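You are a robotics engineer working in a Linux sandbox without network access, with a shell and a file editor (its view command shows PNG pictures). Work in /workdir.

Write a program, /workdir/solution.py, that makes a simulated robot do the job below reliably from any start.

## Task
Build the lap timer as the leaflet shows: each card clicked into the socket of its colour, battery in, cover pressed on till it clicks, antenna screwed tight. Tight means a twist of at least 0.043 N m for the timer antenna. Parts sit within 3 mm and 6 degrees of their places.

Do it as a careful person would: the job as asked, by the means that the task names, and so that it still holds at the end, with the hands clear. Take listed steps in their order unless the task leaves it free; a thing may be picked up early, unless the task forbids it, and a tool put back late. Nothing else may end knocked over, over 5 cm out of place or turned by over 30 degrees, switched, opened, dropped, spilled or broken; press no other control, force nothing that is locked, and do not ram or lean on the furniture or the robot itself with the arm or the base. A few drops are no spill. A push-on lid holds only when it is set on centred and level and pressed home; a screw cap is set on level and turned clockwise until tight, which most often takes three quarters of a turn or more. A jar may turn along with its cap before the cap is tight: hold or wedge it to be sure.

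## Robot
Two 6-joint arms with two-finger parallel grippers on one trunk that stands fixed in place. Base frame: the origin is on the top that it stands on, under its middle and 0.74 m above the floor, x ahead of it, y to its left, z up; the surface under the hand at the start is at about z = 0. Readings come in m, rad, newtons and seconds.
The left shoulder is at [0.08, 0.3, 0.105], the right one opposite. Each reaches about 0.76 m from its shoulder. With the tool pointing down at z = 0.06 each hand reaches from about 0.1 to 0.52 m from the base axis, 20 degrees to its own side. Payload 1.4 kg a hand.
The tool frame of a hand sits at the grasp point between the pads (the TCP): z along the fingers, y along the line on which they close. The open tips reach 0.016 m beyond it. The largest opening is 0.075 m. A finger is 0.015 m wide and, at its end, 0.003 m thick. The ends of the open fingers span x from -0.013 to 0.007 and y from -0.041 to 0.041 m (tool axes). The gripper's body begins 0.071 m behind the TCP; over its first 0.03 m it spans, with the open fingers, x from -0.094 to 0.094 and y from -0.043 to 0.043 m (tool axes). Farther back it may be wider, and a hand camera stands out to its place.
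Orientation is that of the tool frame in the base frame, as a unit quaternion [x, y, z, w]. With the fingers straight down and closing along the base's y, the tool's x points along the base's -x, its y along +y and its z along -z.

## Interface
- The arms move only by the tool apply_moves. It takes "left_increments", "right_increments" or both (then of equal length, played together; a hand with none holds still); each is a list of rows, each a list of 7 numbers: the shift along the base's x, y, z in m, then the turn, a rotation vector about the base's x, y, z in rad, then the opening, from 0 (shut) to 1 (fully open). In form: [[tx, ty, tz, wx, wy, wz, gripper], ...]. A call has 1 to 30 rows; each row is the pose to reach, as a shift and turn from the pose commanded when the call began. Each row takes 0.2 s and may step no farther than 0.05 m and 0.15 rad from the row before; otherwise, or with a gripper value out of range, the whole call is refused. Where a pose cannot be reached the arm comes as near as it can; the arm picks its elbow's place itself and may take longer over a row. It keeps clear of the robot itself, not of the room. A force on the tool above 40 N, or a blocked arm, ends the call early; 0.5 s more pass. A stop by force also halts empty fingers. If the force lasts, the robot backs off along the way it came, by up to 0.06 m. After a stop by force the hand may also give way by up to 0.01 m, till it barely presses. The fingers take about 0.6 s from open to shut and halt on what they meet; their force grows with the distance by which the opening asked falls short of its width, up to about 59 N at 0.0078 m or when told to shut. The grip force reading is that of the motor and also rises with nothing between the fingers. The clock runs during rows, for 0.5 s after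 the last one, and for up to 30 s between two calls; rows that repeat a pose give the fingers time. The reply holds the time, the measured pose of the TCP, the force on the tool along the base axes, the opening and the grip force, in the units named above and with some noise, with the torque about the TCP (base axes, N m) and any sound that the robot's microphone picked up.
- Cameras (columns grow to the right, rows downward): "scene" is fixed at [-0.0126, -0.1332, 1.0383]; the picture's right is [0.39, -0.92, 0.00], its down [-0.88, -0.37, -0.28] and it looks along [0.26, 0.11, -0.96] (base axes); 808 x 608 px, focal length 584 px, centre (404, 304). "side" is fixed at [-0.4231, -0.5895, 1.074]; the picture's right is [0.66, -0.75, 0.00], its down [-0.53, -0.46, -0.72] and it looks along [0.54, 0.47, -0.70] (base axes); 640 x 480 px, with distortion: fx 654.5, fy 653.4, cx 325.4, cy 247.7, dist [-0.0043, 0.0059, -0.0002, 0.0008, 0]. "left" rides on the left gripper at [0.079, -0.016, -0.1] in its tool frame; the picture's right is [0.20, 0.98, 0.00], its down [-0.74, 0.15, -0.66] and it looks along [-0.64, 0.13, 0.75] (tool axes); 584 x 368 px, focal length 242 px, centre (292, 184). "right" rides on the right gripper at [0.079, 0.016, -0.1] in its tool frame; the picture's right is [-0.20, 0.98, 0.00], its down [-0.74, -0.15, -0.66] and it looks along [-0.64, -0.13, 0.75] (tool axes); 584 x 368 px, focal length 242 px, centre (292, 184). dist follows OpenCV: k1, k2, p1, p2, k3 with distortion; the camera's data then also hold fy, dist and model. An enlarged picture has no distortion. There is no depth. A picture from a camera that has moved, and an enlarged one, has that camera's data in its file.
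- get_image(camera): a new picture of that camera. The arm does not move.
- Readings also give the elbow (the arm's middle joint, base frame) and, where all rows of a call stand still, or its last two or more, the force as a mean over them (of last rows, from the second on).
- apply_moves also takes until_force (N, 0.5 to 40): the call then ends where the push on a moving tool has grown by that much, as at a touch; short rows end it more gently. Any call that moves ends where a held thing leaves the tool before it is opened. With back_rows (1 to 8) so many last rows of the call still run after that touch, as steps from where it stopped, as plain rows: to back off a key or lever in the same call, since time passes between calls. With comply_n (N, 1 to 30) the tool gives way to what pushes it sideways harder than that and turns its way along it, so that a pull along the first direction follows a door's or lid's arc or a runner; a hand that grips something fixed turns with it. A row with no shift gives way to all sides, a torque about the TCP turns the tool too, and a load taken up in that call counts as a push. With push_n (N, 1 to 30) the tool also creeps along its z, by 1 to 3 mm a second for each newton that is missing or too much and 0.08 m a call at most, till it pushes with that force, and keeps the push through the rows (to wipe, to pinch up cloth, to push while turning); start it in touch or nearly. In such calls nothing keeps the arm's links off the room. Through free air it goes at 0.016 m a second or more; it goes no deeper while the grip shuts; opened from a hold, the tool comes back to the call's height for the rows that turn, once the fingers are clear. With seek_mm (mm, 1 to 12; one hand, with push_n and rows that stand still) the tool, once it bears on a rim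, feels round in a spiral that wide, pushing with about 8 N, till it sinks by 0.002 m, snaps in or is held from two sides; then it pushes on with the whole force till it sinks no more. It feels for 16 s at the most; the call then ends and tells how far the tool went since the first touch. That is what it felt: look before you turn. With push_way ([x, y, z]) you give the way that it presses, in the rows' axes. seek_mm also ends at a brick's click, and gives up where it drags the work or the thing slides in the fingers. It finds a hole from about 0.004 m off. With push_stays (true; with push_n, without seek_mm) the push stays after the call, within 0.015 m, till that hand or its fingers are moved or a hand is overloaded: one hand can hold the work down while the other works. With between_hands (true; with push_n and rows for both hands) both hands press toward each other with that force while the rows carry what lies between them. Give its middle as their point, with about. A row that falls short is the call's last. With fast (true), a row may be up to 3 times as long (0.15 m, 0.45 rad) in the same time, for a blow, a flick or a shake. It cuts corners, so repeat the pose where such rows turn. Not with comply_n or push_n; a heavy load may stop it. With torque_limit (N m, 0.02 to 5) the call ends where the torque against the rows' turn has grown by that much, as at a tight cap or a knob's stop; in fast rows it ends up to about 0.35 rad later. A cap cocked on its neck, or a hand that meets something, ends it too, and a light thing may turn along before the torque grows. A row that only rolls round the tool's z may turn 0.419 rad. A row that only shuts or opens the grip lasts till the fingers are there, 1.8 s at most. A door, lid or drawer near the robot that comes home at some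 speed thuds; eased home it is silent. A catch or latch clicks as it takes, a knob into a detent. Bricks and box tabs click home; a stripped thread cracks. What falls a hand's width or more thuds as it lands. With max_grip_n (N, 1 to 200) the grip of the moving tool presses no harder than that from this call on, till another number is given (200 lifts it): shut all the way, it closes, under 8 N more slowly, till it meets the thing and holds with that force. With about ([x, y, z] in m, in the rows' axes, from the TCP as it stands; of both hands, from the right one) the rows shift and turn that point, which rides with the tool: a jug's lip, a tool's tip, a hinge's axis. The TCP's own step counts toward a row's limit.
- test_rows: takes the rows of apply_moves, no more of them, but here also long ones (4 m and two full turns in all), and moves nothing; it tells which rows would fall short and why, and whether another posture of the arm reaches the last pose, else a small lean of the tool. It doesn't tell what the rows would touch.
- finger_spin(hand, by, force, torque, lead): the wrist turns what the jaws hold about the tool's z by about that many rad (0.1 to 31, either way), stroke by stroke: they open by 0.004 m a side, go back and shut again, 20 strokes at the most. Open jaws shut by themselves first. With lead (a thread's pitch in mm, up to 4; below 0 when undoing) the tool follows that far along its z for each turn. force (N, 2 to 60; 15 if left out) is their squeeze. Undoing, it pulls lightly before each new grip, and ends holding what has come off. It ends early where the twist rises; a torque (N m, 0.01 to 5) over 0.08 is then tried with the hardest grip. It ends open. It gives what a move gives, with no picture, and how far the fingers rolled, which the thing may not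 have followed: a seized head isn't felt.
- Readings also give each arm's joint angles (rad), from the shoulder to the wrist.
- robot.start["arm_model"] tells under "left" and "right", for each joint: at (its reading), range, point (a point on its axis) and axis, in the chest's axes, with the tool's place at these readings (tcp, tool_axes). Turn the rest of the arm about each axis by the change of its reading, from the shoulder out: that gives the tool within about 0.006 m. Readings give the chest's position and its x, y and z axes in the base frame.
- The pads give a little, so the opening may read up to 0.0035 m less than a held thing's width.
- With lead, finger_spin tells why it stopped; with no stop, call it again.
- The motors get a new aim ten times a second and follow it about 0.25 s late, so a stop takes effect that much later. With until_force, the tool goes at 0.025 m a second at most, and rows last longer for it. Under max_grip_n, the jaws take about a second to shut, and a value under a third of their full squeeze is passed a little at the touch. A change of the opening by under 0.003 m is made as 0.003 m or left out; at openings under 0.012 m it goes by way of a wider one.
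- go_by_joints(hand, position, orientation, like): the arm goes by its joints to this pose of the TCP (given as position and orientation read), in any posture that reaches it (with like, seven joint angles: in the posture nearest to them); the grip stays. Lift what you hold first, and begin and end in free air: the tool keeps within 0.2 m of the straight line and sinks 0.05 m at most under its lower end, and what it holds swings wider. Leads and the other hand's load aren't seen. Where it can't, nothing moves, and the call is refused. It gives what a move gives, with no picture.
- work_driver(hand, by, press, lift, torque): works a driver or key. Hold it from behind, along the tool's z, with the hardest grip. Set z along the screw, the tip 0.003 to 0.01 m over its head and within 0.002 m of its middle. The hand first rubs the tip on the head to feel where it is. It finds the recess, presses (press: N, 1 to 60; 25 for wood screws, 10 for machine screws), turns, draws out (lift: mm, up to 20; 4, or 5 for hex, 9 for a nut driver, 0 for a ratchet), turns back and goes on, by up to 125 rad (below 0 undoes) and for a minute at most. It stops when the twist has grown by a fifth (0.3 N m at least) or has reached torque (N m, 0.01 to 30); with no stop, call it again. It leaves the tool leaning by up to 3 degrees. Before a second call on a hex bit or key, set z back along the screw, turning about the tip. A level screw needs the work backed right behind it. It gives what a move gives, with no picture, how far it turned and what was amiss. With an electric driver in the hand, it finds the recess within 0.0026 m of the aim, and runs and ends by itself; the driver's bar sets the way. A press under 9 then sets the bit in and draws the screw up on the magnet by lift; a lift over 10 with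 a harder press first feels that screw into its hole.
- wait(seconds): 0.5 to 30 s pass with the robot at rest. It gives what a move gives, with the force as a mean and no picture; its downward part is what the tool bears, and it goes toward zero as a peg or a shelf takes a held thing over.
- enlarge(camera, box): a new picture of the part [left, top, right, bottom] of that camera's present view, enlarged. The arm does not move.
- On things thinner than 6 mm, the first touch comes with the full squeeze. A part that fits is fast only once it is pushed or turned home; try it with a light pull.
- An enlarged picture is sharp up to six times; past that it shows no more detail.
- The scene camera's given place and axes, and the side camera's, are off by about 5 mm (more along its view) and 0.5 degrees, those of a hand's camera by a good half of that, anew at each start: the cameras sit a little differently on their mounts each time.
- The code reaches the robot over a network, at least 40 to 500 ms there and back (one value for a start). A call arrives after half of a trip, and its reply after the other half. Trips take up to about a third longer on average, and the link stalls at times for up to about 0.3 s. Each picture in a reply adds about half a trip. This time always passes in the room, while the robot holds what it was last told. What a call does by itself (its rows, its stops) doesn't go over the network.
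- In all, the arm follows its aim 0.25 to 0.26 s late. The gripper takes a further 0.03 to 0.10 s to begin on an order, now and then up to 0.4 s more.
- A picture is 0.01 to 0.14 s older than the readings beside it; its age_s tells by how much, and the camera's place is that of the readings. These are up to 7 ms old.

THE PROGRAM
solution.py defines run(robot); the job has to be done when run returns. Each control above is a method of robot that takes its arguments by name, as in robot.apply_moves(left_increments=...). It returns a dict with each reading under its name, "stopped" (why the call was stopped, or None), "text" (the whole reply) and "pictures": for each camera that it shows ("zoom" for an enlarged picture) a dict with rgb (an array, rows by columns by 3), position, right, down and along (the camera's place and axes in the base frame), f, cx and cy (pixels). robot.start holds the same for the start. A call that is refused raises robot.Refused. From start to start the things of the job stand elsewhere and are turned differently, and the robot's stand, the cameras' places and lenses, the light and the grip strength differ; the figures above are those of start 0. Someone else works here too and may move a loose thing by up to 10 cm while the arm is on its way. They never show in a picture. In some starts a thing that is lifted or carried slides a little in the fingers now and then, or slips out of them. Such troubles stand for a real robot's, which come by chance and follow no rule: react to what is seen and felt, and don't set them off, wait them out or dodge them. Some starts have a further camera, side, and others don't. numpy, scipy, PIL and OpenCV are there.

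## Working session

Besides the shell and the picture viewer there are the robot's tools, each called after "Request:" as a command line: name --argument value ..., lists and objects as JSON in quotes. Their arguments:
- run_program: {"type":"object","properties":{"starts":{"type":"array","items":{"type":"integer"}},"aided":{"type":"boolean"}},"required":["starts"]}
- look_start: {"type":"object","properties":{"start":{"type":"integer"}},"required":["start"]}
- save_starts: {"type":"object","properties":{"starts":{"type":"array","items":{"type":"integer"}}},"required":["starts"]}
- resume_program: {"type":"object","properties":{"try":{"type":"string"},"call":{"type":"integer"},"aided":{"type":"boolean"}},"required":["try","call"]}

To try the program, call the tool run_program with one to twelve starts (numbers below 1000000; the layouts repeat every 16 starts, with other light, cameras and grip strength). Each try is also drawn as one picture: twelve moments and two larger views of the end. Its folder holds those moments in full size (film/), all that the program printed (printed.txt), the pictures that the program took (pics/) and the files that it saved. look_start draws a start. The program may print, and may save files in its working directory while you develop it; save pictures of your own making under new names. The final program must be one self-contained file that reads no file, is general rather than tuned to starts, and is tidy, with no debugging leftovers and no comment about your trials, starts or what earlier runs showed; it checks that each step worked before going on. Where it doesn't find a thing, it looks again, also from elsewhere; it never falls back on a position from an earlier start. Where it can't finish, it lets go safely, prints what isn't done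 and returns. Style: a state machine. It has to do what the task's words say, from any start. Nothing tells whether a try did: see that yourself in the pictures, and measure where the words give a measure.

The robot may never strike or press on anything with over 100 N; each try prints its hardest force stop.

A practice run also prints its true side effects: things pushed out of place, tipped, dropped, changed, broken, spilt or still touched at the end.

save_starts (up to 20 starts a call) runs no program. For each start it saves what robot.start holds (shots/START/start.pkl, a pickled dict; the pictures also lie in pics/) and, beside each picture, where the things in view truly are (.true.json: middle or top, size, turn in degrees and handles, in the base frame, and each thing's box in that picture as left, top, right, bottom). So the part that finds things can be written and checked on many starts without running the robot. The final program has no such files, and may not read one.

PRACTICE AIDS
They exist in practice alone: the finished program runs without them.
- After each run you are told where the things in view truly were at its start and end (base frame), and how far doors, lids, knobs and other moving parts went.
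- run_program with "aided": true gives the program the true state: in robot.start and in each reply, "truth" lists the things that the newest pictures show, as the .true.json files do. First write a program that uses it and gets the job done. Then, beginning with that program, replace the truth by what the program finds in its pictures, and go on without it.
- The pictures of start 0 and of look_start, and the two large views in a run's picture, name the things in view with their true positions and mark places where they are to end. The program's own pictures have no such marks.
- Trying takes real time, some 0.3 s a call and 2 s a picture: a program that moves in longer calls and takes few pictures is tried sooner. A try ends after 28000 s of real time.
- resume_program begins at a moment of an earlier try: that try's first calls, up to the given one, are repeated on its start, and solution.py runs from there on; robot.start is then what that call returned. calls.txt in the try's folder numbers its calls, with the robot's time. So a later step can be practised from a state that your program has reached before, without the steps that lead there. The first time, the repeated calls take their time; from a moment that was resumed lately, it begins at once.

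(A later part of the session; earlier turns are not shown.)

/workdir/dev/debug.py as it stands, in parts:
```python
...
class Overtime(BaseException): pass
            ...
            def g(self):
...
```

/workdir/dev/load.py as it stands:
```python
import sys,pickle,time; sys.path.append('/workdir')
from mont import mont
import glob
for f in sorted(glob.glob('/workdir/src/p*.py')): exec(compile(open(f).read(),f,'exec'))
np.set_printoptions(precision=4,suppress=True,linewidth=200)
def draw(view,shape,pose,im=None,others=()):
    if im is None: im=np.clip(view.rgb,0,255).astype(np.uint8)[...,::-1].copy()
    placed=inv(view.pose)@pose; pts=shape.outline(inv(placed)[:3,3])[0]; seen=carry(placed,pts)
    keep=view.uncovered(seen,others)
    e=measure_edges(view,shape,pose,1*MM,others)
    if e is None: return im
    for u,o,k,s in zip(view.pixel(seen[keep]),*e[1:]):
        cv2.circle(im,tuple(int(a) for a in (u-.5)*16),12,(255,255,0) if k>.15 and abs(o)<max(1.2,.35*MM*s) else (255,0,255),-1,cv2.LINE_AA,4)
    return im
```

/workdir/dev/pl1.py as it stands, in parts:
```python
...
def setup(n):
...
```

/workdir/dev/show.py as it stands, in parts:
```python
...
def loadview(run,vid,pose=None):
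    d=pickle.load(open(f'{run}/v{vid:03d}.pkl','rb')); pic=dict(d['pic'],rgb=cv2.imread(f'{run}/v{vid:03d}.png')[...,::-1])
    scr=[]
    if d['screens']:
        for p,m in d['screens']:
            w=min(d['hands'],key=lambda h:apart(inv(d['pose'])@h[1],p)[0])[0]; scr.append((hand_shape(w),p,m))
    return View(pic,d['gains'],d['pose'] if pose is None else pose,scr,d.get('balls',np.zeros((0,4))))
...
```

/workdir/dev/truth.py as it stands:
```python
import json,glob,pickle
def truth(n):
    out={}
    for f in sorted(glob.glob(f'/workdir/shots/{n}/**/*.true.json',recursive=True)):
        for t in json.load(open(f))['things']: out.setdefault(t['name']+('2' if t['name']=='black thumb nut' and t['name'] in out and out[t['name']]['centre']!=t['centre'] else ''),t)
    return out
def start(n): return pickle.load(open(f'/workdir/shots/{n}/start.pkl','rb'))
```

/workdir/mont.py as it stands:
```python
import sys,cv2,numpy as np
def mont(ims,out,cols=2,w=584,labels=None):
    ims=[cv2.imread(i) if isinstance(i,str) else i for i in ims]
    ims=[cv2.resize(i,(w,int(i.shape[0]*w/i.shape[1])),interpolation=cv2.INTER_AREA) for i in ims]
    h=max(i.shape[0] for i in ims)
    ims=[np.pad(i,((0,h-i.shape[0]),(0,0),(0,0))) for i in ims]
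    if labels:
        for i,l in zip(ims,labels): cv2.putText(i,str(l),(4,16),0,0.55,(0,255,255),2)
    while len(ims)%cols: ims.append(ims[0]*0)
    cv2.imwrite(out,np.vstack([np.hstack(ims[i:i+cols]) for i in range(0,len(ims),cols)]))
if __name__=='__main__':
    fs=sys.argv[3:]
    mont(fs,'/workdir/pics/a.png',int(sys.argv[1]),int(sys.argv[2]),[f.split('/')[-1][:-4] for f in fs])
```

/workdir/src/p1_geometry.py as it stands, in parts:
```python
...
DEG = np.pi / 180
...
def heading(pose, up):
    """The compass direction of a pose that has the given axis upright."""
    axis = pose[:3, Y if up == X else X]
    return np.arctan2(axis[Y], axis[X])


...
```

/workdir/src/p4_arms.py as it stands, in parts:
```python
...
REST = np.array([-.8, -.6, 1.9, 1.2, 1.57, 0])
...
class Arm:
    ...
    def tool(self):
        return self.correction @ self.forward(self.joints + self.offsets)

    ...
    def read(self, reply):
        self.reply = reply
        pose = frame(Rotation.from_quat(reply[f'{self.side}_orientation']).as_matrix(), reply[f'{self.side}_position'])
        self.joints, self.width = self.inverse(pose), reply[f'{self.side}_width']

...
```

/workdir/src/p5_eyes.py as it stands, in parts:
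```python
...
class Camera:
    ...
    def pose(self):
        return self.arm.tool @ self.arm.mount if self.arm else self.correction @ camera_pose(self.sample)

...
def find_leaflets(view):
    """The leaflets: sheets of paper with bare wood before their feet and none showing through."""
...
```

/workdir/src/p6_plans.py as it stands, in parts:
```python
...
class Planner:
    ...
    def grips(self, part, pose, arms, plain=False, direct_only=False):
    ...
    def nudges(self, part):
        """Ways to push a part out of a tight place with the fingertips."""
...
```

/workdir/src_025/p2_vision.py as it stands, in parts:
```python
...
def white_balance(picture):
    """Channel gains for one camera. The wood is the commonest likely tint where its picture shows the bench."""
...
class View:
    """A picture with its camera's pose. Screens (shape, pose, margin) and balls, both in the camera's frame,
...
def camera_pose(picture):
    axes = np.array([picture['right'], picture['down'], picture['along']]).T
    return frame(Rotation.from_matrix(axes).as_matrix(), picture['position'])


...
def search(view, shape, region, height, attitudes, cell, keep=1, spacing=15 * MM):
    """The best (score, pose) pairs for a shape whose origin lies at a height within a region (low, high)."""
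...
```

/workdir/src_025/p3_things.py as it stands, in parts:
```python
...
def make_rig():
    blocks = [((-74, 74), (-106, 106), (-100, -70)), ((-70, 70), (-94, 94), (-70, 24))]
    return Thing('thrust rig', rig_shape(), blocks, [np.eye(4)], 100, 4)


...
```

```bash
cd /workdir; cat > dev/rig1.py <<'E'
exec(open('/workdir/dev/load.py').read()); exec(open('/workdir/dev/truth.py').read())
ims=[]
for n in map(int,sys.argv[1:]):
    s=start(n); T=truth(n); g=np.array(T['propeller guard']['centre'])
    L=[np.array(T[k]['centre'][:2])-(.0965+.01,0) for k in ('lap timer leaflet','thrust rig leaflet') if k in T]
    out=f'{n}'
    for cam in ('scene','side'):
        p=s['pictures'][cam]; v=View(p,white_balance(p),camera_pose(p)); rig=make_rig(); t=time.time()
        r=search(v,rig.shape,((.1,-.6),(.5,.6)),rig.height,rig.attitudes,rig.cell,2,.06)
        out+=f' | {cam} '+' '.join('%.2f %s'%(sc,((po[:2,3]-g[:2])*1000).round().astype(int)) for sc,po in r)
        out+=' leaf '+' '.join(str((min((l.pose[:2,3]-k for k in L),key=np.linalg.norm)*1000).round().astype(int)) for l in find_leaflets(v))
    print(out,flush=True)
E
OMP_NUM_THREADS=1 python3 dev/rig1.py $(seq 0 27) > /tmp/a.txt & OMP_NUM_THREADS=1 python3 dev/rig1.py $(seq 28 55) > /tmp/b.txt; wait; cat /tmp/a.txt /tmp/b.txt
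```

```text
0 | scene 0.04 [-11  -4] leaf [ 3 -2] [  1 -40] | side 0.37 [ 9 -4] 0.12 [ 17 -64] leaf [ 19 -10] [27  8]
1 | scene 0.19 [-6 -4] 0.09 [  7 -64] leaf [  4 -10] [  16 -100] | side 0.15 [-7 20] 0.13 [21 76] leaf [ 4 20] [-2 20]
2 | scene 0.19 [1 5] 0.11 [ 9 66] leaf [13  3] | side 0.18 [ 9 -2] 0.13 [ 13 -62] leaf [22  0] [ 19 -87]
3 | scene 0.44 [1 1] 0.11 [61  9] leaf [ 9 10] | side 0.29 [-17  36] 0.16 [27 -8] leaf [-3 40]
4 | scene  leaf [ -2 -11] [ -5 -80] | side 0.39 [ 9 18] 0.15 [21 78] leaf [25 40] [22  9]
5 | scene 0.11 [-7  0] 0.05 [ -3 126] leaf [-2  0] [10 10] | side  leaf [ 10 -10] [-2  0]
6 | scene 0.07 [ 9 89] 0.06 [ 9 -4] leaf [21 -8] [ 25 -80] | side 0.41 [-7  2] 0.13 [ 1 62] leaf [  1 -10]
7 | scene 0.33 [ 7 -4] 0.09 [-53   8] leaf [23 -8] [ -21 -230] | side 0.07 [-1  0] leaf [17 12]
8 | scene 0.12 [ -3 -22] 0.04 [ 57 -62] leaf [   9 -140] [  9 -20] | side 0.32 [  1 -13] 0.12 [  9 -73] leaf [15  0] [ 15 -10]
9 | scene 0.12 [-3 14] 0.10 [45 70] leaf [10 13] [220 150] | side  leaf [ 10 -17]
10 | scene  leaf [ 8 -3] | side 0.22 [-3 30] 0.13 [ 9 90] leaf [ 8 17] [ 4 90]
11 | scene 0.10 [1 4] 0.04 [-59 -44] leaf [10  0] | side 0.43 [-2  0] 0.12 [  7 -60] leaf [10  0] [10 10]
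12 | scene 0.06 [1 9] leaf [12 -1] [ 13 -50] | side 0.44 [3 5] 0.13 [  7 -55] leaf [13  0] [ 18 -71]
13 | scene  leaf [ 9 -8] [  7 -60] | side 0.45 [7 0] 0.13 [ 11 -60] leaf [25  0] [15  2]
14 | scene 0.38 [1 1] 0.11 [-59  14] leaf [ 21 -10] | side 0.04 [-51 446] leaf [15  0] [-95 -50]
15 | scene 0.31 [7 0] 0.09 [67 -8] leaf [17 -7] | side 0.15 [-5  0] 0.11 [ 23 -56] leaf [3 0] [  5 -47]
16 | scene 0.10 [13  0] 0.04 [-51 -56] leaf [ 25 -40] [27  8] | side 0.45 [7 1] 0.13 [ 11 -59] leaf [19  0] [ 15 -32]
17 | scene 0.11 [ 5 -6] 0.05 [-55 -14] leaf [22  0] | side 0.22 [ 5 -2] 0.12 [13 58] leaf [ 16 -10] [16  0]
18 | scene 0.13 [-2 -3] 0.08 [ 7 57] leaf [13 -7] [   4 -110] | side 0.13 [-3 -6] 0.09 [  5 -66] leaf [  4 -10] [7 3]
19 | scene 0.05 [-49 589] leaf [  3 -90] | side 0.15 [-5 -4] 0.04 [ 47 -92] leaf [  3 -10] [ 3 70]
20 | scene 0.10 [5 6] 0.07 [  5 126] leaf [22 -1] | side 0.36 [9 4] 0.13 [13 64] leaf [ 16 -11]
21 | scene 0.10 [-3 -4] 0.05 [-63 -64] leaf [10  0] | side 0.35 [-3  4] 0.11 [57  0] leaf [10  0] [-2 10]
22 | scene 0.14 [-3 -8] 0.09 [49 49] leaf [  9 -18] | side  leaf [ 9 -8]
23 | scene 0.18 [5 5] 0.08 [61 29] leaf [17 12] [15  0] | side 0.14 [ 5 -3] 0.07 [   5 -101] leaf [  11 -118] [ 15 -40]
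24 | scene 0.12 [9 7] 0.04 [  9 131] leaf [21 10] [ 21 -30] | side 0.32 [-5 -4] 0.11 [55 -8] leaf [  9 -10] [ -3 -10]
25 | scene  leaf [16  3] | side 0.20 [  1 -12] 0.14 [25 44] leaf [10 10] [  4 -17]
26 | scene 0.06 [-7  2] leaf [ 8 -3] [220 120] | side 0.26 [-15  22] 0.12 [33 58] leaf [-8 20] [-4  7]
27 | scene 0.12 [-11  -2] 0.06 [ 49 -10] leaf [-2  0] [  4 -10] | side 0.46 [-2 -3] 0.13 [ -2 -65] leaf [10 10] [10  0]
28 | scene  leaf [ 12 -11] [ 13 -60] | side 0.39 [-7  2] 0.11 [ 49 -22] leaf [7 0] [ 6 -1]
29 | scene 0.19 [15 -8] 0.06 [ 72 -85] leaf [ 33 -18] [ 31 -20] | side 0.36 [9 6] 0.17 [-51  10] leaf 
30 | scene 0.33 [-13  -5] 0.10 [-17  59] leaf [3 0] | side 0.05 [-11 -10] 0.04 [ 49 -38] leaf [ -5 -10] [3 0]
31 | scene 0.33 [  3 -12] 0.09 [ 63 -16] leaf [ 11 -17] | side 0.12 [ 3 -4] 0.04 [ 55 -88] leaf [ 39 -90] [17 23]
32 | scene 0.13 [1 9] 0.09 [41 69] leaf [9 8] | side 0.07 [ 1 -2] 0.04 [-31  62] leaf [21  8]
33 | scene  leaf [16  0] [10 10] | side 0.40 [ -6 -19] 0.12 [ 51 -39] leaf [  4 -20] [  4 -20]
34 | scene 0.19 [ 5 14] 0.11 [ 9 74] leaf [19  3] [10 10] | side 0.22 [ 1 -6] 0.11 [ 61 -18] leaf [ 10 -10] [ 7 13]
35 | scene 0.44 [-5  6] 0.11 [-65  -6] leaf [9 0] | side 0.37 [-5 16] 0.14 [-53 -20] leaf [9 0]
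36 | scene 0.11 [1 2] 0.07 [ -3 126] leaf [ 22 -11] | side 0.43 [ 7 -7] 0.13 [68 -3] leaf [ 19 -10] [ 16 -11]
37 | scene 0.04 [-3 -8] 0.04 [  1 114] leaf [ 10 -10] [ 16 -10] | side 0.32 [-7  0] 0.11 [53  0] leaf [-2  0] [-2 30]
38 | scene 0.13 [-11   9] 0.10 [-3 69] leaf [3 2] | side 0.05 [-59  62] leaf [9 2]
39 | scene  leaf [  9 230] | side 0.10 [ 7 -8] 0.06 [   7 -109] leaf [ 27 -70] [ 23 -38]
40 | scene  leaf [ 3 20] | side 0.41 [-9 12] 0.13 [-5 72] leaf [ 3 10] [ 3 10]
41 | scene 0.11 [9 2] leaf [22  3] [22 20] | side 0.15 [-23  12] 0.12 [25 72] leaf [-8 13] [-14  10]
42 | scene 0.06 [9 5] leaf [20 -3] [ 16 -50] | side 0.25 [-11  14] 0.12 [25 62] leaf [-2 10] [-4  7]
43 | scene 0.10 [5 0] leaf [16  0] | side 0.20 [-3 18] 0.12 [49 50] leaf [4 0] [ 4 70]
44 | scene 0.06 [1 2] leaf [  6 -11] | side 0.44 [ 3 -7] 0.13 [  7 -69] leaf [ 13 -10] [ 18 -61]
45 | scene 0.09 [-3 -4] leaf [ 9 -8] [  7 -60] | side 0.40 [-3  2] 0.12 [  5 -58] leaf [ 25 -90] [ 3 62]
46 | scene 0.04 [ -5 473] leaf [21 10] [19  0] | side 0.42 [-11 -10] 0.15 [ -3 -70] leaf [  1 -30]
47 | scene  leaf [  29 -247] | side 0.09 [3 4] 0.06 [-25  64] leaf [17  3]
48 | scene  leaf [  3 -12] [  13 -100] | side 0.29 [-7  4] 0.10 [53 13] leaf [7 0] [  9 -32]
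49 | scene  leaf [4 0] | side 0.28 [ 1 -4] 0.10 [61 -8] leaf [ 10 -10] [ 10 -10]
50 | scene 0.15 [ 5 14] 0.08 [ 9 74] leaf [19 13] [16  0] | side 0.15 [-3 -4] 0.09 [ 49 -60] leaf [10 10] [  2 -17]
51 | scene 0.41 [-3 -7] 0.10 [  1 -69] leaf [9 0] | side 0.09 [-1 12] 0.04 [ -1 108] leaf [15 10] [-93  20]
52 | scene 0.10 [-7  4] 0.04 [  1 130] leaf [  4 -11] [  1 -30] | side 0.21 [-17   8] 0.13 [11 61] leaf [ -2 -11]
53 | scene 0.11 [-3 -4] 0.05 [-63 -68] leaf [ 10 -10] | side 0.37 [5 5] 0.11 [65 -4] leaf [16  0] [16 20]
54 | scene 0.07 [ 1 13] 0.04 [ 13 122] leaf [15  2] [  7 -20] | side 0.39 [ 5 -4] 0.13 [ 13 -64] leaf [ 13 -10] [ 21 -28]
55 | scene 0.39 [-9 -4] 0.10 [51 -8] leaf [ 5 -8] | side 0.11 [-1 -6] 0.04 [  -1 -122] leaf [11  2] [  9 -70]
```

```bash
cd /workdir; python3 - <<'E'
exec(open('dev/truth.py').read())
import numpy as np
for n in range(16):
    T=truth(n); T2=truth(n+16); T3=truth(n+32)
    for k in T2: T.setdefault(k,T2[k])
    for k in T3: T.setdefault(k,T3[k])
    a=T['lap timer leaflet']; b=T['thrust rig leaflet']; foot=a['centre'][0]-.1065
    P=[(k.split()[0] if 'card' in k and 'holder' not in k else k.split()[-1],round(t['centre'][0]-foot,3),round(t['centre'][1]-a['centre'][1],3)) for k,t in T.items() if ('card' in k or 'timer' in k) and 'leaflet' not in k and t['centre'][0]>foot-.1]
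    print(n,a['centre'][:2],a['yaw'],b['centre'][:2],b['yaw'],P, 'miny',min(t['centre'][1] for k,t in T.items() if ('card' in k or 'timer' in k) and 'leaflet' not in k)-T['propeller guard']['centre'][1])
E
cat > dev/rig2.py <<'E'
exec(open('/workdir/dev/show.py').read().split("if __name__")[0]); exec(open('/workdir/dev/truth.py').read())
for run in sorted(glob.glob('/workdir/runs/02[56]_*')):
    n=int(run.split('start')[1]); T=truth(n); g=np.array(T['propeller guard']['centre'])
    d=pickle.load(open(glob.glob(run+'/state*CALIBRATE.pkl')[0],'rb')); v=loadview(run,d['overview']); rig=make_rig()
    L=[np.array(T[k]['centre'][:2])-(.0965+.01,0) for k in ('lap timer leaflet','thrust rig leaflet') if k in T]
    r=search(v,rig.shape,((.1,-.6),(.5,.6)),rig.height,rig.attitudes,rig.cell,2,.06)
    print(n,' '.join('%.2f %s'%(sc,((po[:2,3]-g[:2])*1000).round().astype(int)) for sc,po in r),' leaf '+' '.join(str((min((l.pose[:2,3]-k for k in L),key=np.linalg.norm)*1000).round().astype(int))+str(round(heading(l.pose,Z)/DEG)) for l in find_leaflets(v)),T['lap timer leaflet']['yaw']+90)
E
OMP_NUM_THREADS=1 python3 dev/rig2.py
```

```text
0 [0.628, 0.122] -91.0 [0.624, -0.52] -90.0 [('red', -0.038, 0.026), ('cover', -0.095, -0.311)] miny 0.199
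1 [0.524, 0.05] -90.0 [0.524, -0.52] -90.0 [('green', -0.026, -0.12), ('cover', -0.063, -0.265), ('antenna', -0.093, 0.185), ('holder', -0.099, 0.089)] miny 0.17300000000000001
2 [0.521, 0.157] -90.0 [0.524, -0.42] -90.0 [('white', -0.038, 0.186)] miny 0.15699999999999997
3 [0.574, 0.2] -90.0 [0.574, -0.37] -90.0 [('white', -0.086, 0.286), ('antenna', -0.095, 0.197), ('holder', -0.093, 0.101)] miny 0.19899999999999998
4 [0.579, 0.101] -85.0 [0.624, -0.52] -90.0 [('yellow', -0.03, -0.392), ('cover', -0.057, -0.291), ('antenna', -0.055, 0.158), ('holder', -0.061, 0.063)] miny 0.09700000000000003
5 [0.524, 0.05] -90.0 [0.524, -0.52] -90.0 [('yellow', -0.035, 0.042), ('white', -0.077, -0.083)] miny 0.252
6 [0.628, 0.048] -89.0 [0.624, -0.52] -90.0 [('yellow', -0.033, -0.081), ('green', -0.041, 0.188), ('blue', -0.04, 0.007)] miny 0.21100000000000002
7 [0.572, 0.158] -93.0 [0.574, -0.37] -90.0 [('yellow', -0.038, -0.014), ('blue', -0.067, -0.165), ('white', -0.071, -0.101), ('holder', -0.091, 0.143)] miny 0.22699999999999998
8 [0.574, 0.1] -90.0 [0.574, -0.47] -90.0 [('green', -0.054, -0.091), ('blue', -0.025, 0.105), ('cover', -0.053, -0.277), ('antenna', -0.088, 0.175), ('holder', -0.09, 0.079)] miny 0.16100000000000003
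9 [0.53, 0.057] -90.0 [0.524, -0.52] -90.0 [('red', -0.05, 0.087), ('green', -0.09, -0.15)] miny 0.156
10 [0.532, 0.053] -91.0 [0.524, -0.52] -90.0 [('red', -0.087, 0.245), ('blue', -0.071, -0.094)] miny 0.20400000000000001
11 [0.524, 0.05] -90.0 [0.524, -0.52] -90.0 [('yellow', -0.027, 0.249), ('green', -0.095, -0.116), ('white', -0.025, -0.027)] miny 0.255
12 [0.595, 0.101] -87.0 [0.624, -0.52] -90.0 [('blue', -0.087, -0.102), ('cover', -0.077, -0.331), ('antenna', -0.065, 0.168), ('holder', -0.084, 0.074)] miny 0.158
13 [0.622, 0.118] -86.0 [0.624, -0.52] -90.0 [('battery', -0.065, -0.178), ('red', -0.06, 0.02), ('green', -0.07, 0.149)] miny 0.188
14 [0.634, 0.15] -91.0 [0.624, -0.42] -90.0 [('green', -0.08, -0.115), ('cover', -0.057, -0.307), ('antenna', -0.085, 0.182), ('holder', -0.095, 0.087)] miny 0.13099999999999998
15 [0.584, 0.167] -90.0 [0.574, -0.37] -90.0 [('red', -0.049, -0.044), ('yellow', -0.039, 0.039)] miny 0.23199999999999998
14 0.46 [1 1] 0.11 [61 14]  leaf [15  0]-1 [13  0]-1 -1.0
16 0.37 [9 0] 0.11 [13 61]  leaf [21  8]-1 [25  0]1 -1.0
17 0.12 [ 5 -2] 0.09 [45 58]  leaf [16  0]-1 [ 16 -10]-1 0.0
2 0.36 [-3  5] 0.11 [57 14]  leaf [10  0]1 [13  3]-1 0.0
21 0.22 [1 4] 0.09 [ 5 65]  leaf [10  0]-1 [10  0]1 0.0
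22 0.41 [ -3 -12] 0.11 [ 5 49]  leaf [ 15 -18]1 [  7 -20]-1 1.0
23 0.37 [5 1] 0.10 [65  5]  leaf [17 12]-3 [15  0]1 -3.0
26 0.09 [-3  2] 0.08 [53 58]  leaf [ 8 -3]-1 [4 0]-3 -1.0
28 0.36 [1 4] 0.11 [61 13]  leaf [13  0]-1 [18 -1]3 3.0
3 0.46 [1 1] 0.11 [61 -3]  leaf [15  0]1 [15  0]-1 0.0
31 0.37 [  3 -12] 0.10 [  3 -73]  leaf [ 15 -20]-1 [17 -7]1 0.0
8 0.19 [ -3 -18] 0.10 [53  7]  leaf [  9 -20]-1 [  9 -10]-1 0.0
19 0.05 [-49 593]  leaf [ 9 10]-1 0.0
32 0.45 [1 5] 0.12 [-59   0]  leaf [9 8]-1 [13 10]1 -1.0
33 0.19 [1 9] 0.10 [ 5 69]  leaf [16 10]-1 [16  0]1 0.0
34 0.44 [5 9] 0.11 [ 1 70]  leaf [25 13]-1 [16 10]-1 0.0
36 0.44 [1 2] 0.11 [ 9 62]  leaf [ 22 -11]5 [7 0]-3 5.0
37 0.18 [-3 -4] 0.09 [ 1 57]  leaf [ -2 -10]-3 [ 10 -10]-1 0.0
38 0.47 [-11   9] 0.12 [-71   0]  leaf [3 2]1 [-5 10]-3 1.0
39   leaf [-1 -8]-3 -3.0
41 0.41 [5 2] 0.10 [65 -2]  leaf [16  0]-1 [22  3]1 0.0
43 0.26 [5 5] 0.10 [ 9 65]  leaf [10  0]-1 [16  0]1 0.0
45 0.35 [-3 -4] 0.10 [-3 57]  leaf [  7 -10]-1 [ 9 -8]3 4.0
47 0.04 [  7 593]  leaf [17 13]1 0.0
```

```bash
cd /workdir; grep -n "blue" runs/026_start19/log.txt | cut -c1-220 | head -40; cat dev/blue2.py dev/blue3.py
```

```text
14:      fit#12 [14] blue card q 0.96 n 131 moved [-1.2  0.9 -4.4 -1.1  0.4  5.6] at [ 31.1 178.2   1.1] 0.0s
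23:  things [('timer', [238, 296, 2, -90]), ('holder', [367, 305, 0, 91]), ('red card', [346, 147, 5, 87]), ('yellow card', [244, 465, 5, 6]), ('green card', [337, 225, 11, 93]), ('blue card', [32, 177, 6, -9]), ('white 
205:APPROACH blue card call=313 t=514 real=850
207:      fit#96 [101] blue card q 1.00 n 156 moved [-0.1 -0.7  0.5 -1.4  1.   5.5] at [ 30.9 177.    6. ] 0.1s
208:  !! Trouble('no hand can get at the blue card')
209:RECOVER blue card call=317 t=522 real=872
210:FIND blue card call=317 t=522 real=872
211:      fit#97 [103] blue card q 0.96 n 130 moved [-1.2  0.9 -4.3 -1.1  0.4  5.6] at [ 31.1 178.2   1.2] 0.0s
212:APPROACH blue card call=320 t=530 real=881
213:  !! Trouble('no hand can get at the blue card')
214:RECOVER blue card call=321 t=530 real=889
215:FIND blue card call=321 t=530 real=889
216:      fit#98 [105] blue card q 0.98 n 133 moved [-1.2  0.9 -4.3 -1.1  0.3  5.6] at [ 31.1 178.2   1.2] 0.1s
217:APPROACH blue card call=323 t=530 real=894
218:  !! Trouble('no hand can get at the blue card')
219:RECOVER blue card call=324 t=530 real=903
220:FIND blue card call=324 t=530 real=903
221:      fit#99 [107] blue card q 0.96 n 131 moved [-1.2  0.9 -4.3 -1.1  0.3  5.6] at [ 31.1 178.2   1.2] 0.0s
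222:APPROACH blue card call=326 t=530 real=907
223:  !! Trouble('no hand can get at the blue card')
224:RECOVER blue card call=327 t=530 real=915
225:FIND blue card call=327 t=530 real=915
226:      fit#100 [109] blue card q 0.96 n 131 moved [-1.2  1.  -4.5 -1.1  0.4  5.6] at [ 31.  178.2   1. ] 0.1s
227:APPROACH blue card call=329 t=530 real=921
228:  !! Trouble('no hand can get at the blue card')
229:RECOVER blue card call=330 t=530 real=930
230:FIND blue card call=330 t=530 real=930
231:      fit#101 [111] blue card q 0.98 n 133 moved [-1.2  0.9 -4.3 -1.1  0.3  5.6] at [ 31.1 178.2   1.2] 0.0s
232:APPROACH blue card call=332 t=530 real=934
233:  !! Trouble('no hand can get at the blue card')
234:RECOVER blue card call=333 t=530 real=941
235:FIND blue card call=333 t=530 real=941
236:      fit#102 [113] blue card q 0.98 n 133 moved [-1.2  0.9 -4.3 -1.1  0.3  5.6] at [ 31.1 178.2   1.2] 0.1s
237:APPROACH blue card call=335 t=530 real=946
238:  !! Trouble('no hand can get at the blue card')
239:RECOVER blue card call=336 t=530 real=958
240:FIND blue card call=336 t=530 real=958
241:      fit#103 [115] blue card q 0.97 n 132 moved [-1.2  0.9 -4.4 -1.1  0.3  5.6] at [ 31.1 178.2   1.1] 0.1s
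242:APPROACH blue card call=338 t=530 real=964
243:  !! Trouble('no hand can get at the blue card')
from pl1 import *
job=setup(3); part=job.parts[3]; pl=job.planner; print(part.pose[:3,3])
for p in job.parts[:3]: p.pose=job.timer.pose@p.seats[0]
t=time.time(); print([(round(m,1),s.round(3)) for m,s in pl.sweeps(part)]); N=pl.nudges(part); print(time.time()-t,len(N))
for g in sorted(N,key=lambda g:-g.score)[:12]: print('%.2f'%g.score,g.arm.side,g.tool[:3,3].round(3),g.tool[:3,X].round(1),g.tool[:3,Z].round(1),g.sweep.round(3))
print(simulate(setup(3)))
from pl1 import *
job=setup(3); part=job.parts[3]; pl=job.planner; print(part.pose[:3,3])
for p in job.parts[:3]: p.pose=job.timer.pose@p.seats[0]
points, opening = carry(part.pose, surface(part)), 12*MM; out=[]
for (merit, step), arm, yaw, tilt in itertools.product(pl.sweeps(part), job.arms, range(0,360,30), (0, -15, 15, -30, 30)):
  for op in (.012,.002):
   for side in (0,-7,7):
    ahead = step / np.linalg.norm(step)
    tool = turn(Z, np.arctan2(ahead[Y], ahead[X])) @ shift(0,side)@ turn(Z,yaw*DEG) @ DOWN @ turn(Y, tilt * DEG) @ shift(-1, 0, -TIPS)
    tool[:3, 3] += (*points.mean(0)[:2], 4 * MM)
    balls = hand_balls(op, arm.sign); centres = carry(tool, balls[:, :3]); low = centres[:, Z] - balls[:, 3] < points[:, Z].max()
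    tool[:3, 3] -= ahead * ((centres @ ahead + balls[:, 3])[low].max() - (points @ ahead).min() + 5 * MM)
    qs = arm.solve(stroke(tool, (HOVER, 20)) + [frame(origin=share * step) @ tool for share in np.linspace(0, 1, 6)])
    if qs is None: continue
    g=arm.gaps(qs,opening=op,ignore=[part],alone=True)/MM
    out.append((g.min(),arm.side,step.round(3),yaw,tilt,op,side,tool[:3,3].round(3),'stand %.0f own %.0f other %.0f bench %.0f'%(g[0],g[-2],g[-1],g[-3])))
for o in sorted(out,key=lambda o:-o[0])[:20]: print('%.1f'%o[0],*o[1:])
print([o for o in sorted(out,key=lambda o:-o[0]) if o[1]=='right'][:3])
```

```bash
cd /workdir; python3 dev/show.py 025_start3 v6; python3 - <<'E'
exec(open('dev/truth.py').read())
for k,t in truth(3).items(): print(k,{a:b for a,b in t.items() if a in('centre','yaw','tilt')})
E
```

```text
timer battery {'centre': [0.143, -0.039, 0.011], 'yaw': 80.0, 'tilt': 0}
red receiver card {'centre': [0.354, 0.147, 0.006], 'yaw': 87.0, 'tilt': 90}
yellow receiver card {'centre': [0.254, 0.461, 0.006], 'yaw': 6.0, 'tilt': 90}
green receiver card {'centre': [0.344, 0.224, 0.012], 'yaw': 3.0, 'tilt': 90}
blue receiver card {'centre': [0.044, 0.17, 0.006], 'yaw': 171.0, 'tilt': 90}
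white controller card {'centre': [0.381, 0.486, 0.006], 'yaw': 156.0, 'tilt': 90}
timer cover {'centre': [0.322, 0.076, 0.019], 'yaw': -6.0, 'tilt': 0}
timer antenna {'centre': [0.372, 0.397, 0.045], 'yaw': -89.0, 'tilt': 0}
card holder {'centre': [0.374, 0.301, 0.007], 'yaw': -89.0, 'tilt': 0}
black thumb nut {'centre': [0.275, -0.32, 0.11], 'yaw': -90.0, 'tilt': 0}
propeller guard {'centre': [0.275, -0.238, 0.111], 'yaw': -90.0, 'tilt': 0}
spinner nut {'centre': [0.275, -0.238, 0.086], 'yaw': -90.0, 'tilt': 0}
broken red propeller {'centre': [0.284, -0.232, 0.071], 'yaw': -145.0, 'tilt': 0}
black thumb nut2 {'centre': [0.275, -0.156, 0.11], 'yaw': -90.0, 'tilt': 0}
thrust rig leaflet {'centre': [0.574, -0.37, 0.133], 'yaw': -90.0, 'tilt': 0}
lap timer leaflet {'centre': [0.574, 0.2, 0.133], 'yaw': -90.0, 'tilt': 0}
```

View /workdir/pics/a.png

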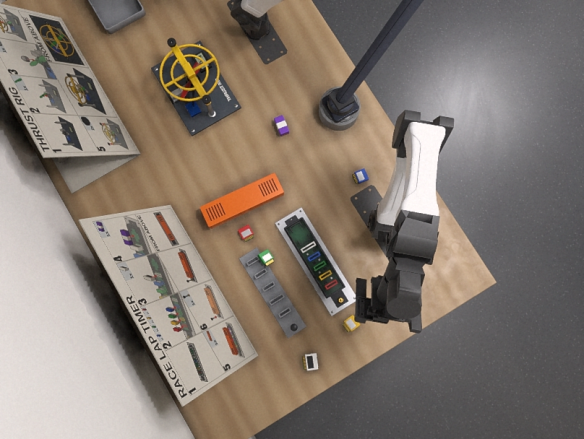

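```bash
cd /workdir/dev; cat pl1.py | head -50; cat > blue4.py <<'E'
from pl1 import *
import pl1
job=setup(3); part=job.parts[3]; pl=job.planner; print(part.pose[:3,3])
for p in job.parts[:3]: p.pose=job.timer.pose@p.seats[0]
for rest in ([-.8, -.6, 1.9, 1.2, 1.57, 0],[-.8,0,1.3,1.2,1.57,0],[.3,-.6,1.9,1.2,1.57,0],[0,-.3,1.6,1.2,1.57,0]):
    pl1.REST[:]=rest
    N=pl.nudges(part); G=pl.grips(part,part.pose,job.arms)
    print(rest,len(N),len(G))
    for g in sorted(N,key=lambda g:-g.score)[:5]+sorted(G,key=lambda g:-g.score)[:3]: print('  %.2f'%g.score,g.arm.side,g.tool[:3,3].round(3),g.tool[:3,X].round(1),g.tool[:3,Z].round(1),g.sweep if g.sweep is None else g.sweep.round(3))
E
OMP_NUM_THREADS=1 python3 blue4.py; OMP_NUM_THREADS=1 python3 blue3.py | tail -8 | cut -c1-900
```

```text
from load import *
from truth import *
import os
class R:
    class Refused(Exception): pass
    def test_rows(self,**k): return dict(text='')
def setup(n):
    r=R(); r.start=start(n); job=Job(r); tr={}
    for k in range(n%16,56,16): tr={**truth(k),**tr}
    for a in job.arms: a.joints=a.aim=REST.copy()
    for t in job.things:
        if t is job.timer: continue
        w=[x for name,x in tr.items() if t.name.split()[0] in name and 'broken' not in name and 'leaflet' not in name and 'thumb' not in name]
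        if not w: print('no truth',t.name); continue
        w=w[0]; t.pose=frame(origin=(*w['centre'][:2],t.height))@turn(Z,w['yaw']*DEG)
        if getattr(t,'kind','')=='card':
            t.pose=t.pose@shift(-3.7)
            if w['tilt']!=90: t.pose[2,3]=w['centre'][2]+.001
    for name,w in tr.items():
        if 'leaflet' in name: t=make_leaflet(); t.pose=frame(origin=(*w['centre'][:2],0))@turn(Z,(w['yaw']+90)*DEG)@shift(-97); job.things.append(t)
        if 'guard' in name: t=make_rig(); t.pose=frame(origin=(*w['centre'][:2],.1)); job.things.append(t)
    TM=pickle.load(open('timers.pkl','rb')) if os.path.exists('timers.pkl') else {}
    if n%16 not in TM:
        best=[]
        for k in range(n%16,56,16):
          for cam in ('scene','side'):
            p=start(k)['pictures'][cam]; v=View(p,white_balance([p]),camera_pose(p)); best+=search(v,job.timer.shape,BENCH_AREA,0,job.timer.attitudes,job.timer.cell)
        P=max(best,key=lambda b:b[0])[1]; TM[n%16]=P@turn(Z,np.pi); pickle.dump(TM,open('timers.pkl','wb'))
    job.timer.pose=TM[n%16]
    return job
def simulate(job):
    out=''; pl=job.planner
    for part in job.parts:
        if part.pose is None: continue
        out+=f' |{part.name[:3]}'
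        try:
            for k in range(4):
                g=pl.best_grip(part); arm=g.arm; out+=f' {arm.side[0].upper()}{g.score:.0f}'+('' if g.tool[2,2]<-.99 else 't')
                arm.opening=arm.width=g.opening; q=arm.solve([shift(z=HOVER)@g.tool])[0]; arm.route(q); arm.joints=q
                if g.sweep is not None: out+=f'N{g.sweep.round(3)}'; part.pose=frame(origin=g.sweep)@part.pose; arm.joints=REST; continue
                arm.held,arm.in_hand=part,g.in_hand; arm.opening=0; arm.width=g.width
                if g.direct: break
                tool=pl.free_place(arm); arm.route(arm.solve([shift(z=HOVER)@tool])[0]); part.pose=tool@g.in_hand; arm.held=None; arm.joints=REST
            L,Rr=job.arms
            if part.kind=='card':
                hold=pl.taking_for(part); out+=' h%d/%d'%([i for i,t in enumerate(part.takings) if t is hold][0],1000*max([-1]+[r[0] for r in pl.reaches(part,inv(hold))])); a,b=pl.meeting(hold); Rr.route(a); Rr.joints=a; L.opening=L.width=.026; L.route(b); L.joints=b; Rr.held=None; Rr.joints=Rr.solve([Rr.tool@shift(z=-STANDOFF)])[0]; L.held,L.in_hand=part,inv(hold); L.opening=0; L.width=.011
            seat=pl.seat_for(part,L.in_hand)
            if seat is None: raise Trouble("no seat")
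            pass; qs=L.solve(stroke(seat@inv(L.in_hand),(lead_in(part),0)),spare=0); Rr.route(REST); Rr.joints=REST; L.route(qs[0]); L.joints=qs[0]; q=pl.lookout(part,seat)
            if q is None: out+=' NOLOOK'
[0.0477 0.1694 0.0055]
[-0.8, -0.6, 1.9, 1.2, 1.57, 0] 7 0
  -0.64 left [0.009 0.171 0.019] [-0.3  0.9  0.3] [-0.1  0.2 -1. ] [ 0.104 -0.016  0.   ]
  -0.71 left [0.007 0.171 0.017] [0.8 0.3 0.5] [ 0.5  0.2 -0.9] [ 0.104 -0.016  0.   ]
  -0.71 left [0.    0.172 0.017] [-0.7  0.5  0.5] [-0.4  0.3 -0.9] [ 0.104 -0.016  0.   ]
  -0.89 left [0.007 0.173 0.019] [-0.8  0.6  0.3] [-0.2  0.2 -1. ] [ 0.104 -0.016  0.   ]
  -1.00 left [0.    0.172 0.017] [-0.7  0.5  0.5] [-0.4  0.3 -0.9] [ 0.069 -0.011  0.   ]
[-0.8, 0, 1.3, 1.2, 1.57, 0] 7 0
  -0.64 left [0.009 0.171 0.019] [-0.3  0.9  0.3] [-0.1  0.2 -1. ] [ 0.104 -0.016  0.   ]
  -0.71 left [0.007 0.171 0.017] [0.8 0.3 0.5] [ 0.5  0.2 -0.9] [ 0.104 -0.016  0.   ]
  -0.71 left [0.    0.172 0.017] [-0.7  0.5  0.5] [-0.4  0.3 -0.9] [ 0.104 -0.016  0.   ]
  -0.89 left [0.007 0.173 0.019] [-0.8  0.6  0.3] [-0.2  0.2 -1. ] [ 0.104 -0.016  0.   ]
  -1.00 left [0.    0.172 0.017] [-0.7  0.5  0.5] [-0.4  0.3 -0.9] [ 0.069 -0.011  0.   ]
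[0.3, -0.6, 1.9, 1.2, 1.57, 0] 7 0
  -0.64 left [0.009 0.171 0.019] [-0.3  0.9  0.3] [-0.1  0.2 -1. ] [ 0.104 -0.016  0.   ]
  -0.71 left [0.007 0.171 0.017] [0.8 0.3 0.5] [ 0.5  0.2 -0.9] [ 0.104 -0.016  0.   ]
  -0.71 left [0.    0.172 0.017] [-0.7  0.5  0.5] [-0.4  0.3 -0.9] [ 0.104 -0.016  0.   ]
  -0.89 left [0.007 0.173 0.019] [-0.8  0.6  0.3] [-0.2  0.2 -1. ] [ 0.104 -0.016  0.   ]
  -1.00 left [0.    0.172 0.017] [-0.7  0.5  0.5] [-0.4  0.3 -0.9] [ 0.069 -0.011  0.   ]
[0, -0.3, 1.6, 1.2, 1.57, 0] 7 0
  -0.64 left [0.009 0.171 0.019] [-0.3  0.9  0.3] [-0.1  0.2 -1. ] [ 0.104 -0.016  0.   ]
  -0.71 left [0.007 0.171 0.017] [0.8 0.3 0.5] [ 0.5  0.2 -0.9] [ 0.104 -0.016  0.   ]
  -0.71 left [0.    0.172 0.017] [-0.7  0.5  0.5] [-0.4  0.3 -0.9] [ 0.104 -0.016  0.   ]
  -0.89 left [0.007 0.173 0.019] [-0.8  0.6  0.3] [-0.2  0.2 -1. ] [ 0.104 -0.016  0.   ]
  -1.00 left [0.    0.172 0.017] [-0.7  0.5  0.5] [-0.4  0.3 -0.9] [ 0.069 -0.011  0.   ]
5.0 left [ 0.069 -0.011  0.   ] 330 30 0.012 -7 [-0.002  0.166  0.017] stand 10 own 58 other 173 bench 5
5.0 left [ 0.069 -0.011  0.   ] 330 30 0.002 0 [0.001 0.172 0.017] stand 7 own 52 other 180 bench 5
5.0 left [ 0.104 -0.016  0.   ] 330 30 0.012 -7 [-0.002  0.166  0.017] stand 10 own 58 other 173 bench 5
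4.9 left [ 0.069 -0.011  0.   ] 210 15 0.012 -7 [0.007 0.166 0.019] stand 5 own 20 other 198 bench 7
4.9 left [ 0.104 -0.016  0.   ] 210 15 0.012 -7 [0.007 0.166 0.019] stand 5 own 20 other 198 bench 7
4.7 left [ 0.104 -0.016  0.   ] 210 30 0.012 -7 [0.004 0.165 0.017] stand 5 own 36 other 177 bench 5
4.5 left [ 0.104 -0.016  0.   ] 210 30 0.002 -7 [0.007 0.164 0.017] stand 4 own 36 other 177 bench 5
[(np.float64(-22.253453263588316), 'right', array([ 0.069, -0.011,  0.   ]), 0, 15, 0.012, -7, array([0.008, 0.169, 0.019]), 'stand -6 own 227 other -22 bench 7'), (np.float64(-22.253453263588316), 'right', array([ 0.069, -0.011,  0.   ]), 0, 15, 0.002, -7, array([0.008, 0.169, 0.019]), 'stand -2 own 227 other -22 bench 7'), (np.float64(-22.253453263588316), 'right', array([ 0.104, -0.016,  0.   ]), 0, 15, 0.012, -7, array([0.008, 0.169, 0.019]), 'stand -6 own 227 other -22 bench 7')]
```

```bash
cd /workdir; grep -n "yellow\|DROP\|!!" runs/026_start41/log.txt | cut -c1-200 | head -50
```

```text
14:      fit#12 [14] yellow card q 0.97 n 132 moved [-1.4 -0.7 -6.4 -0.2  0.4 -5.5] at [269.3 -77.9  -0.9] 0.1s
34:  things [('timer', [201, 141, 2, -90]), ('holder', [311, 165, 0, 91]), ('red card', [377, 146, 5, -20]), ('yellow card', [268, -77, 5, 114]), ('green card', [345, -93, 6, 176]), ('blue card', [317
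67:  FORCED DROP red card LAY_DOWN [293.  48.  52.]
68:  !! Trouble('the red card slipped from the left hand')
136:APPROACH yellow card call=207 t=350 real=592
138:      fit#76 [84] yellow card q 0.92 n 144 moved [-0.2  0.3 -0.2  0.2  1.  -5.7] at [267.7 -78.8   5.3] 0.2s
140:GRASP yellow card call=211 t=359 real=605
142:      fit#77 [85] yellow card q 0.91 n 110 moved [ 1.4  0.4 -0.2  0.1  0.1  0.1] at [267.  -78.1  42.5] 0.1s
143:HAND_OVER yellow card call=217 t=369 real=615
144:      fit#78 [86] yellow card q 0.90 n 109 moved [-0.4  0.1 -0.6  0.1 -1.5 -0.1] at [310.8  66.3  66.2] 0.1s
145:      fit#79 [87] yellow card q 0.76 n 61 moved [-0.8 -1.2  1.3 -0.5 -0.3  0.1] at [309.6  64.9  66.7] 0.1s
146:      fit#80 [88] yellow card q 0.77 n 60 moved [ 0.1  0.9 -0.3 -0.1  0.  -0. ] at [310.2  65.6  67. ] 0.1s
149:      fit#81 [89] yellow card q 0.86 n 49 moved [-0.4 -0.5 -0.5  0.2 -0.3  0. ] at [291.5  70.1  79.3] 0.1s
150:ALIGN yellow card call=233 t=395 real=654
151:  FORCED DROP yellow card ALIGN [216. 172.  73.]
152:  !! Trouble('the yellow card slipped from the left hand')
153:RECOVER yellow card call=237 t=407 real=668
155:FIND yellow card call=238 t=408 real=669
156:      fit#82 [91] yellow card q 0.10 n 16 moved [ 5.3  1.   1.3  0.3 -0.4 -2.6] at [ 334.9 -405.7   14.8] 2.1s
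157:      fit#83 [91] yellow card q 0.28 n 38 moved [-4.6  2.  -5.3 -2.7  5.4  3.5] at [ 316.6 -401.4   15.5] 4.7s
158:      fit#84 [91] yellow card q 0.28 n 35 moved [ 0.6 -1.9  5.4  0.6 -1.2 -1.8] at [ 316.5 -399.6   14.1] 4.4s
159:      fit#85 [91] yellow card q 0.02 n 3 moved [ 3.1 -1.2  1.2  0.8 -1.  -0.6] at [ 328.1 -405.2   13.1] 3.7s
160:      fit#86 [91] yellow card q 0.16 n 25 moved [ 1.8  2.2 -5.3 -2.2 -7.6  3.4] at [ 319.6 -412.    12.4] 2.1s
161:      fit#87 [92] yellow card q 0.08 n 12 moved [ 4.4 -0.6  4.4  3.   0.  -7.9] at [ 335.4 -434.6   17.9] 1.2s
162:      fit#88 [92] yellow card q 0.04 n 6 moved [ 0.3 -0.3 -0.8 -3.1  0.2  0.4] at [ 324.4 -421.4   13.2] 2.3s
163:      fit#89 [92] yellow card q 0.28 n 35 moved [ -0.4   0.6   2.8  -6.2 -14.7  -3.4] at [ 321.2 -433.4   13.1] 3.1s
164:      fit#90 [92] yellow card q 0.14 n 20 moved [-2.2  0.4 -5.1 -2.5  4.2  0.8] at [ 321.5 -430.5   10.6] 2.7s
165:      fit#91 [92] yellow card q 0.25 n 29 moved [-0.4 -1.3  1.   2.6 -7.   0.3] at [ 323.5 -433.1   13.7] 2.4s
166:      fit#92 [93] yellow card q 0.09 n 14 moved [ 2.8  0.2  3.  -1.6  0.1  3.4] at [ 332.5 -460.2    8.5] 3.4s
167:      fit#93 [93] yellow card q 0.10 n 13 moved [-0.3  0.8  3.6 -0.6  2.7 -0.9] at [ 325.  -461.1   14.3] 3.1s
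168:      fit#94 [93] yellow card q 0.13 n 18 moved [ 1.3  0.2  7.2 -1.7  0.6  0.5] at [ 325.7 -456.7   14.8] 2.2s
169:      fit#95 [93] yellow card q 0.19 n 23 moved [ 0.6 -0.2  1.9 -7.2  1.3  0.5] at [ 323.4 -453.8   14.7] 1.0s
170:      fit#96 [93] yellow card q 0.18 n 29 moved [-0.3 -0.5 -0.3 -8.8 -3.1 -0.2] at [ 319.1 -450.5   13.1] 2.5s
171:      fit#97 [94] yellow card q 0.15 n 23 moved [ 1.6 -0.9 -0.9 -1.3 -1.3  4.2] at [ 301.2 -386.    12.6] 1.5s
172:      fit#98 [94] yellow card q 0.28 n 39 moved [-6.3  2.9 -4.9 -2.6  5.4  3.4] at [ 316.3 -401.1   16.4] 2.3s
173:      fit#99 [94] yellow card q 0.28 n 34 moved [ 1.7 -4.   5.3  0.3 -1.3 -1.8] at [ 316.3 -399.6   15.2] 2.1s
174:      fit#100 [94] yellow card q 0.04 n 6 moved [-1.5 -1.1  1.3  0.8  0.5 -1.3] at [ 306.1 -382.8   13.2] 5.3s
175:      fit#101 [94] yellow card q 0.13 n 20 moved [ 2.8 -1.6  6.  -4.3  0.4  2.6] at [ 306.2 -388.8   14.1] 3.2s
176:      fit#102 [95] yellow card q 0.03 n 4 moved [ 2.2 -1.3  2.8  0.3  0.1  0.4] at [ 335.2 -439.3    8.3] 1.6s
177:      fit#103 [95] yellow card q 0.04 n 6 moved [ 1.3 -0.4 -2.1  0.8 -0.7  0.7] at [ 323.9 -419.8   13.1] 1.8s
178:      fit#104 [95] yellow card q 0.18 n 27 moved [ -1.4   3.1   0.8   0.7 -15.2   0.4] at [ 323.2 -433.9   12.1] 1.3s
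179:      fit#105 [95] yellow card q 0.11 n 16 moved [-1.8  0.2 -5.2 -1.4  2.  -0.1] at [ 321.3 -429.9   10.7] 1.4s
180:      fit#106 [95] yellow card q 0.22 n 33 moved [-0.6 -1.9 -3.3 -0.9 -5.   2.4] at [ 321.5 -431.1   11.3] 2.7s
181:      fit#107 [96] yellow card q 0.08 n 13 moved [ 2.7  0.5  2.7 -1.6  0.   3.5] at [ 330.6 -455.9   16.2] 2.7s
182:      fit#108 [96] yellow card q 0.10 n 14 moved [-0.1  0.7  4.  -0.3  4.2 -2.1] at [ 326.4 -458.1   14.2] 2.5s
183:      fit#109 [96] yellow card q 0.12 n 16 moved [ 1.3 -0.1  7.4  3.   1.  -1.2] at [ 329.  -446.4   14.8] 3.3s
184:      fit#110 [96] yellow card q 0.17 n 24 moved [ 1.7 -0.6  2.7 -6.7  1.   2.2] at [ 321.7 -459.    15.4] 1.4s
185:      fit#111 [96] yellow card q 0.17 n 28 moved [-0.2 -0.2 -0.3 -9.  -3.  -0.3] at [ 318.9 -450.8   13.1] 1.4s
186:      fit#112 [98] yellow card q 0.10 n 16 moved [ 4.7  0.4 -1.4 -0.1 -0.5  1.9] at [ 349.9 -421.3   12.1] 1.5s
187:      fit#113 [98] yellow card q 0.23 n 30 moved [ 2.7  2.6  2.  -5.5 -3.3 -0.4] at [ 330.7 -422.3   16.1] 1.6s
```

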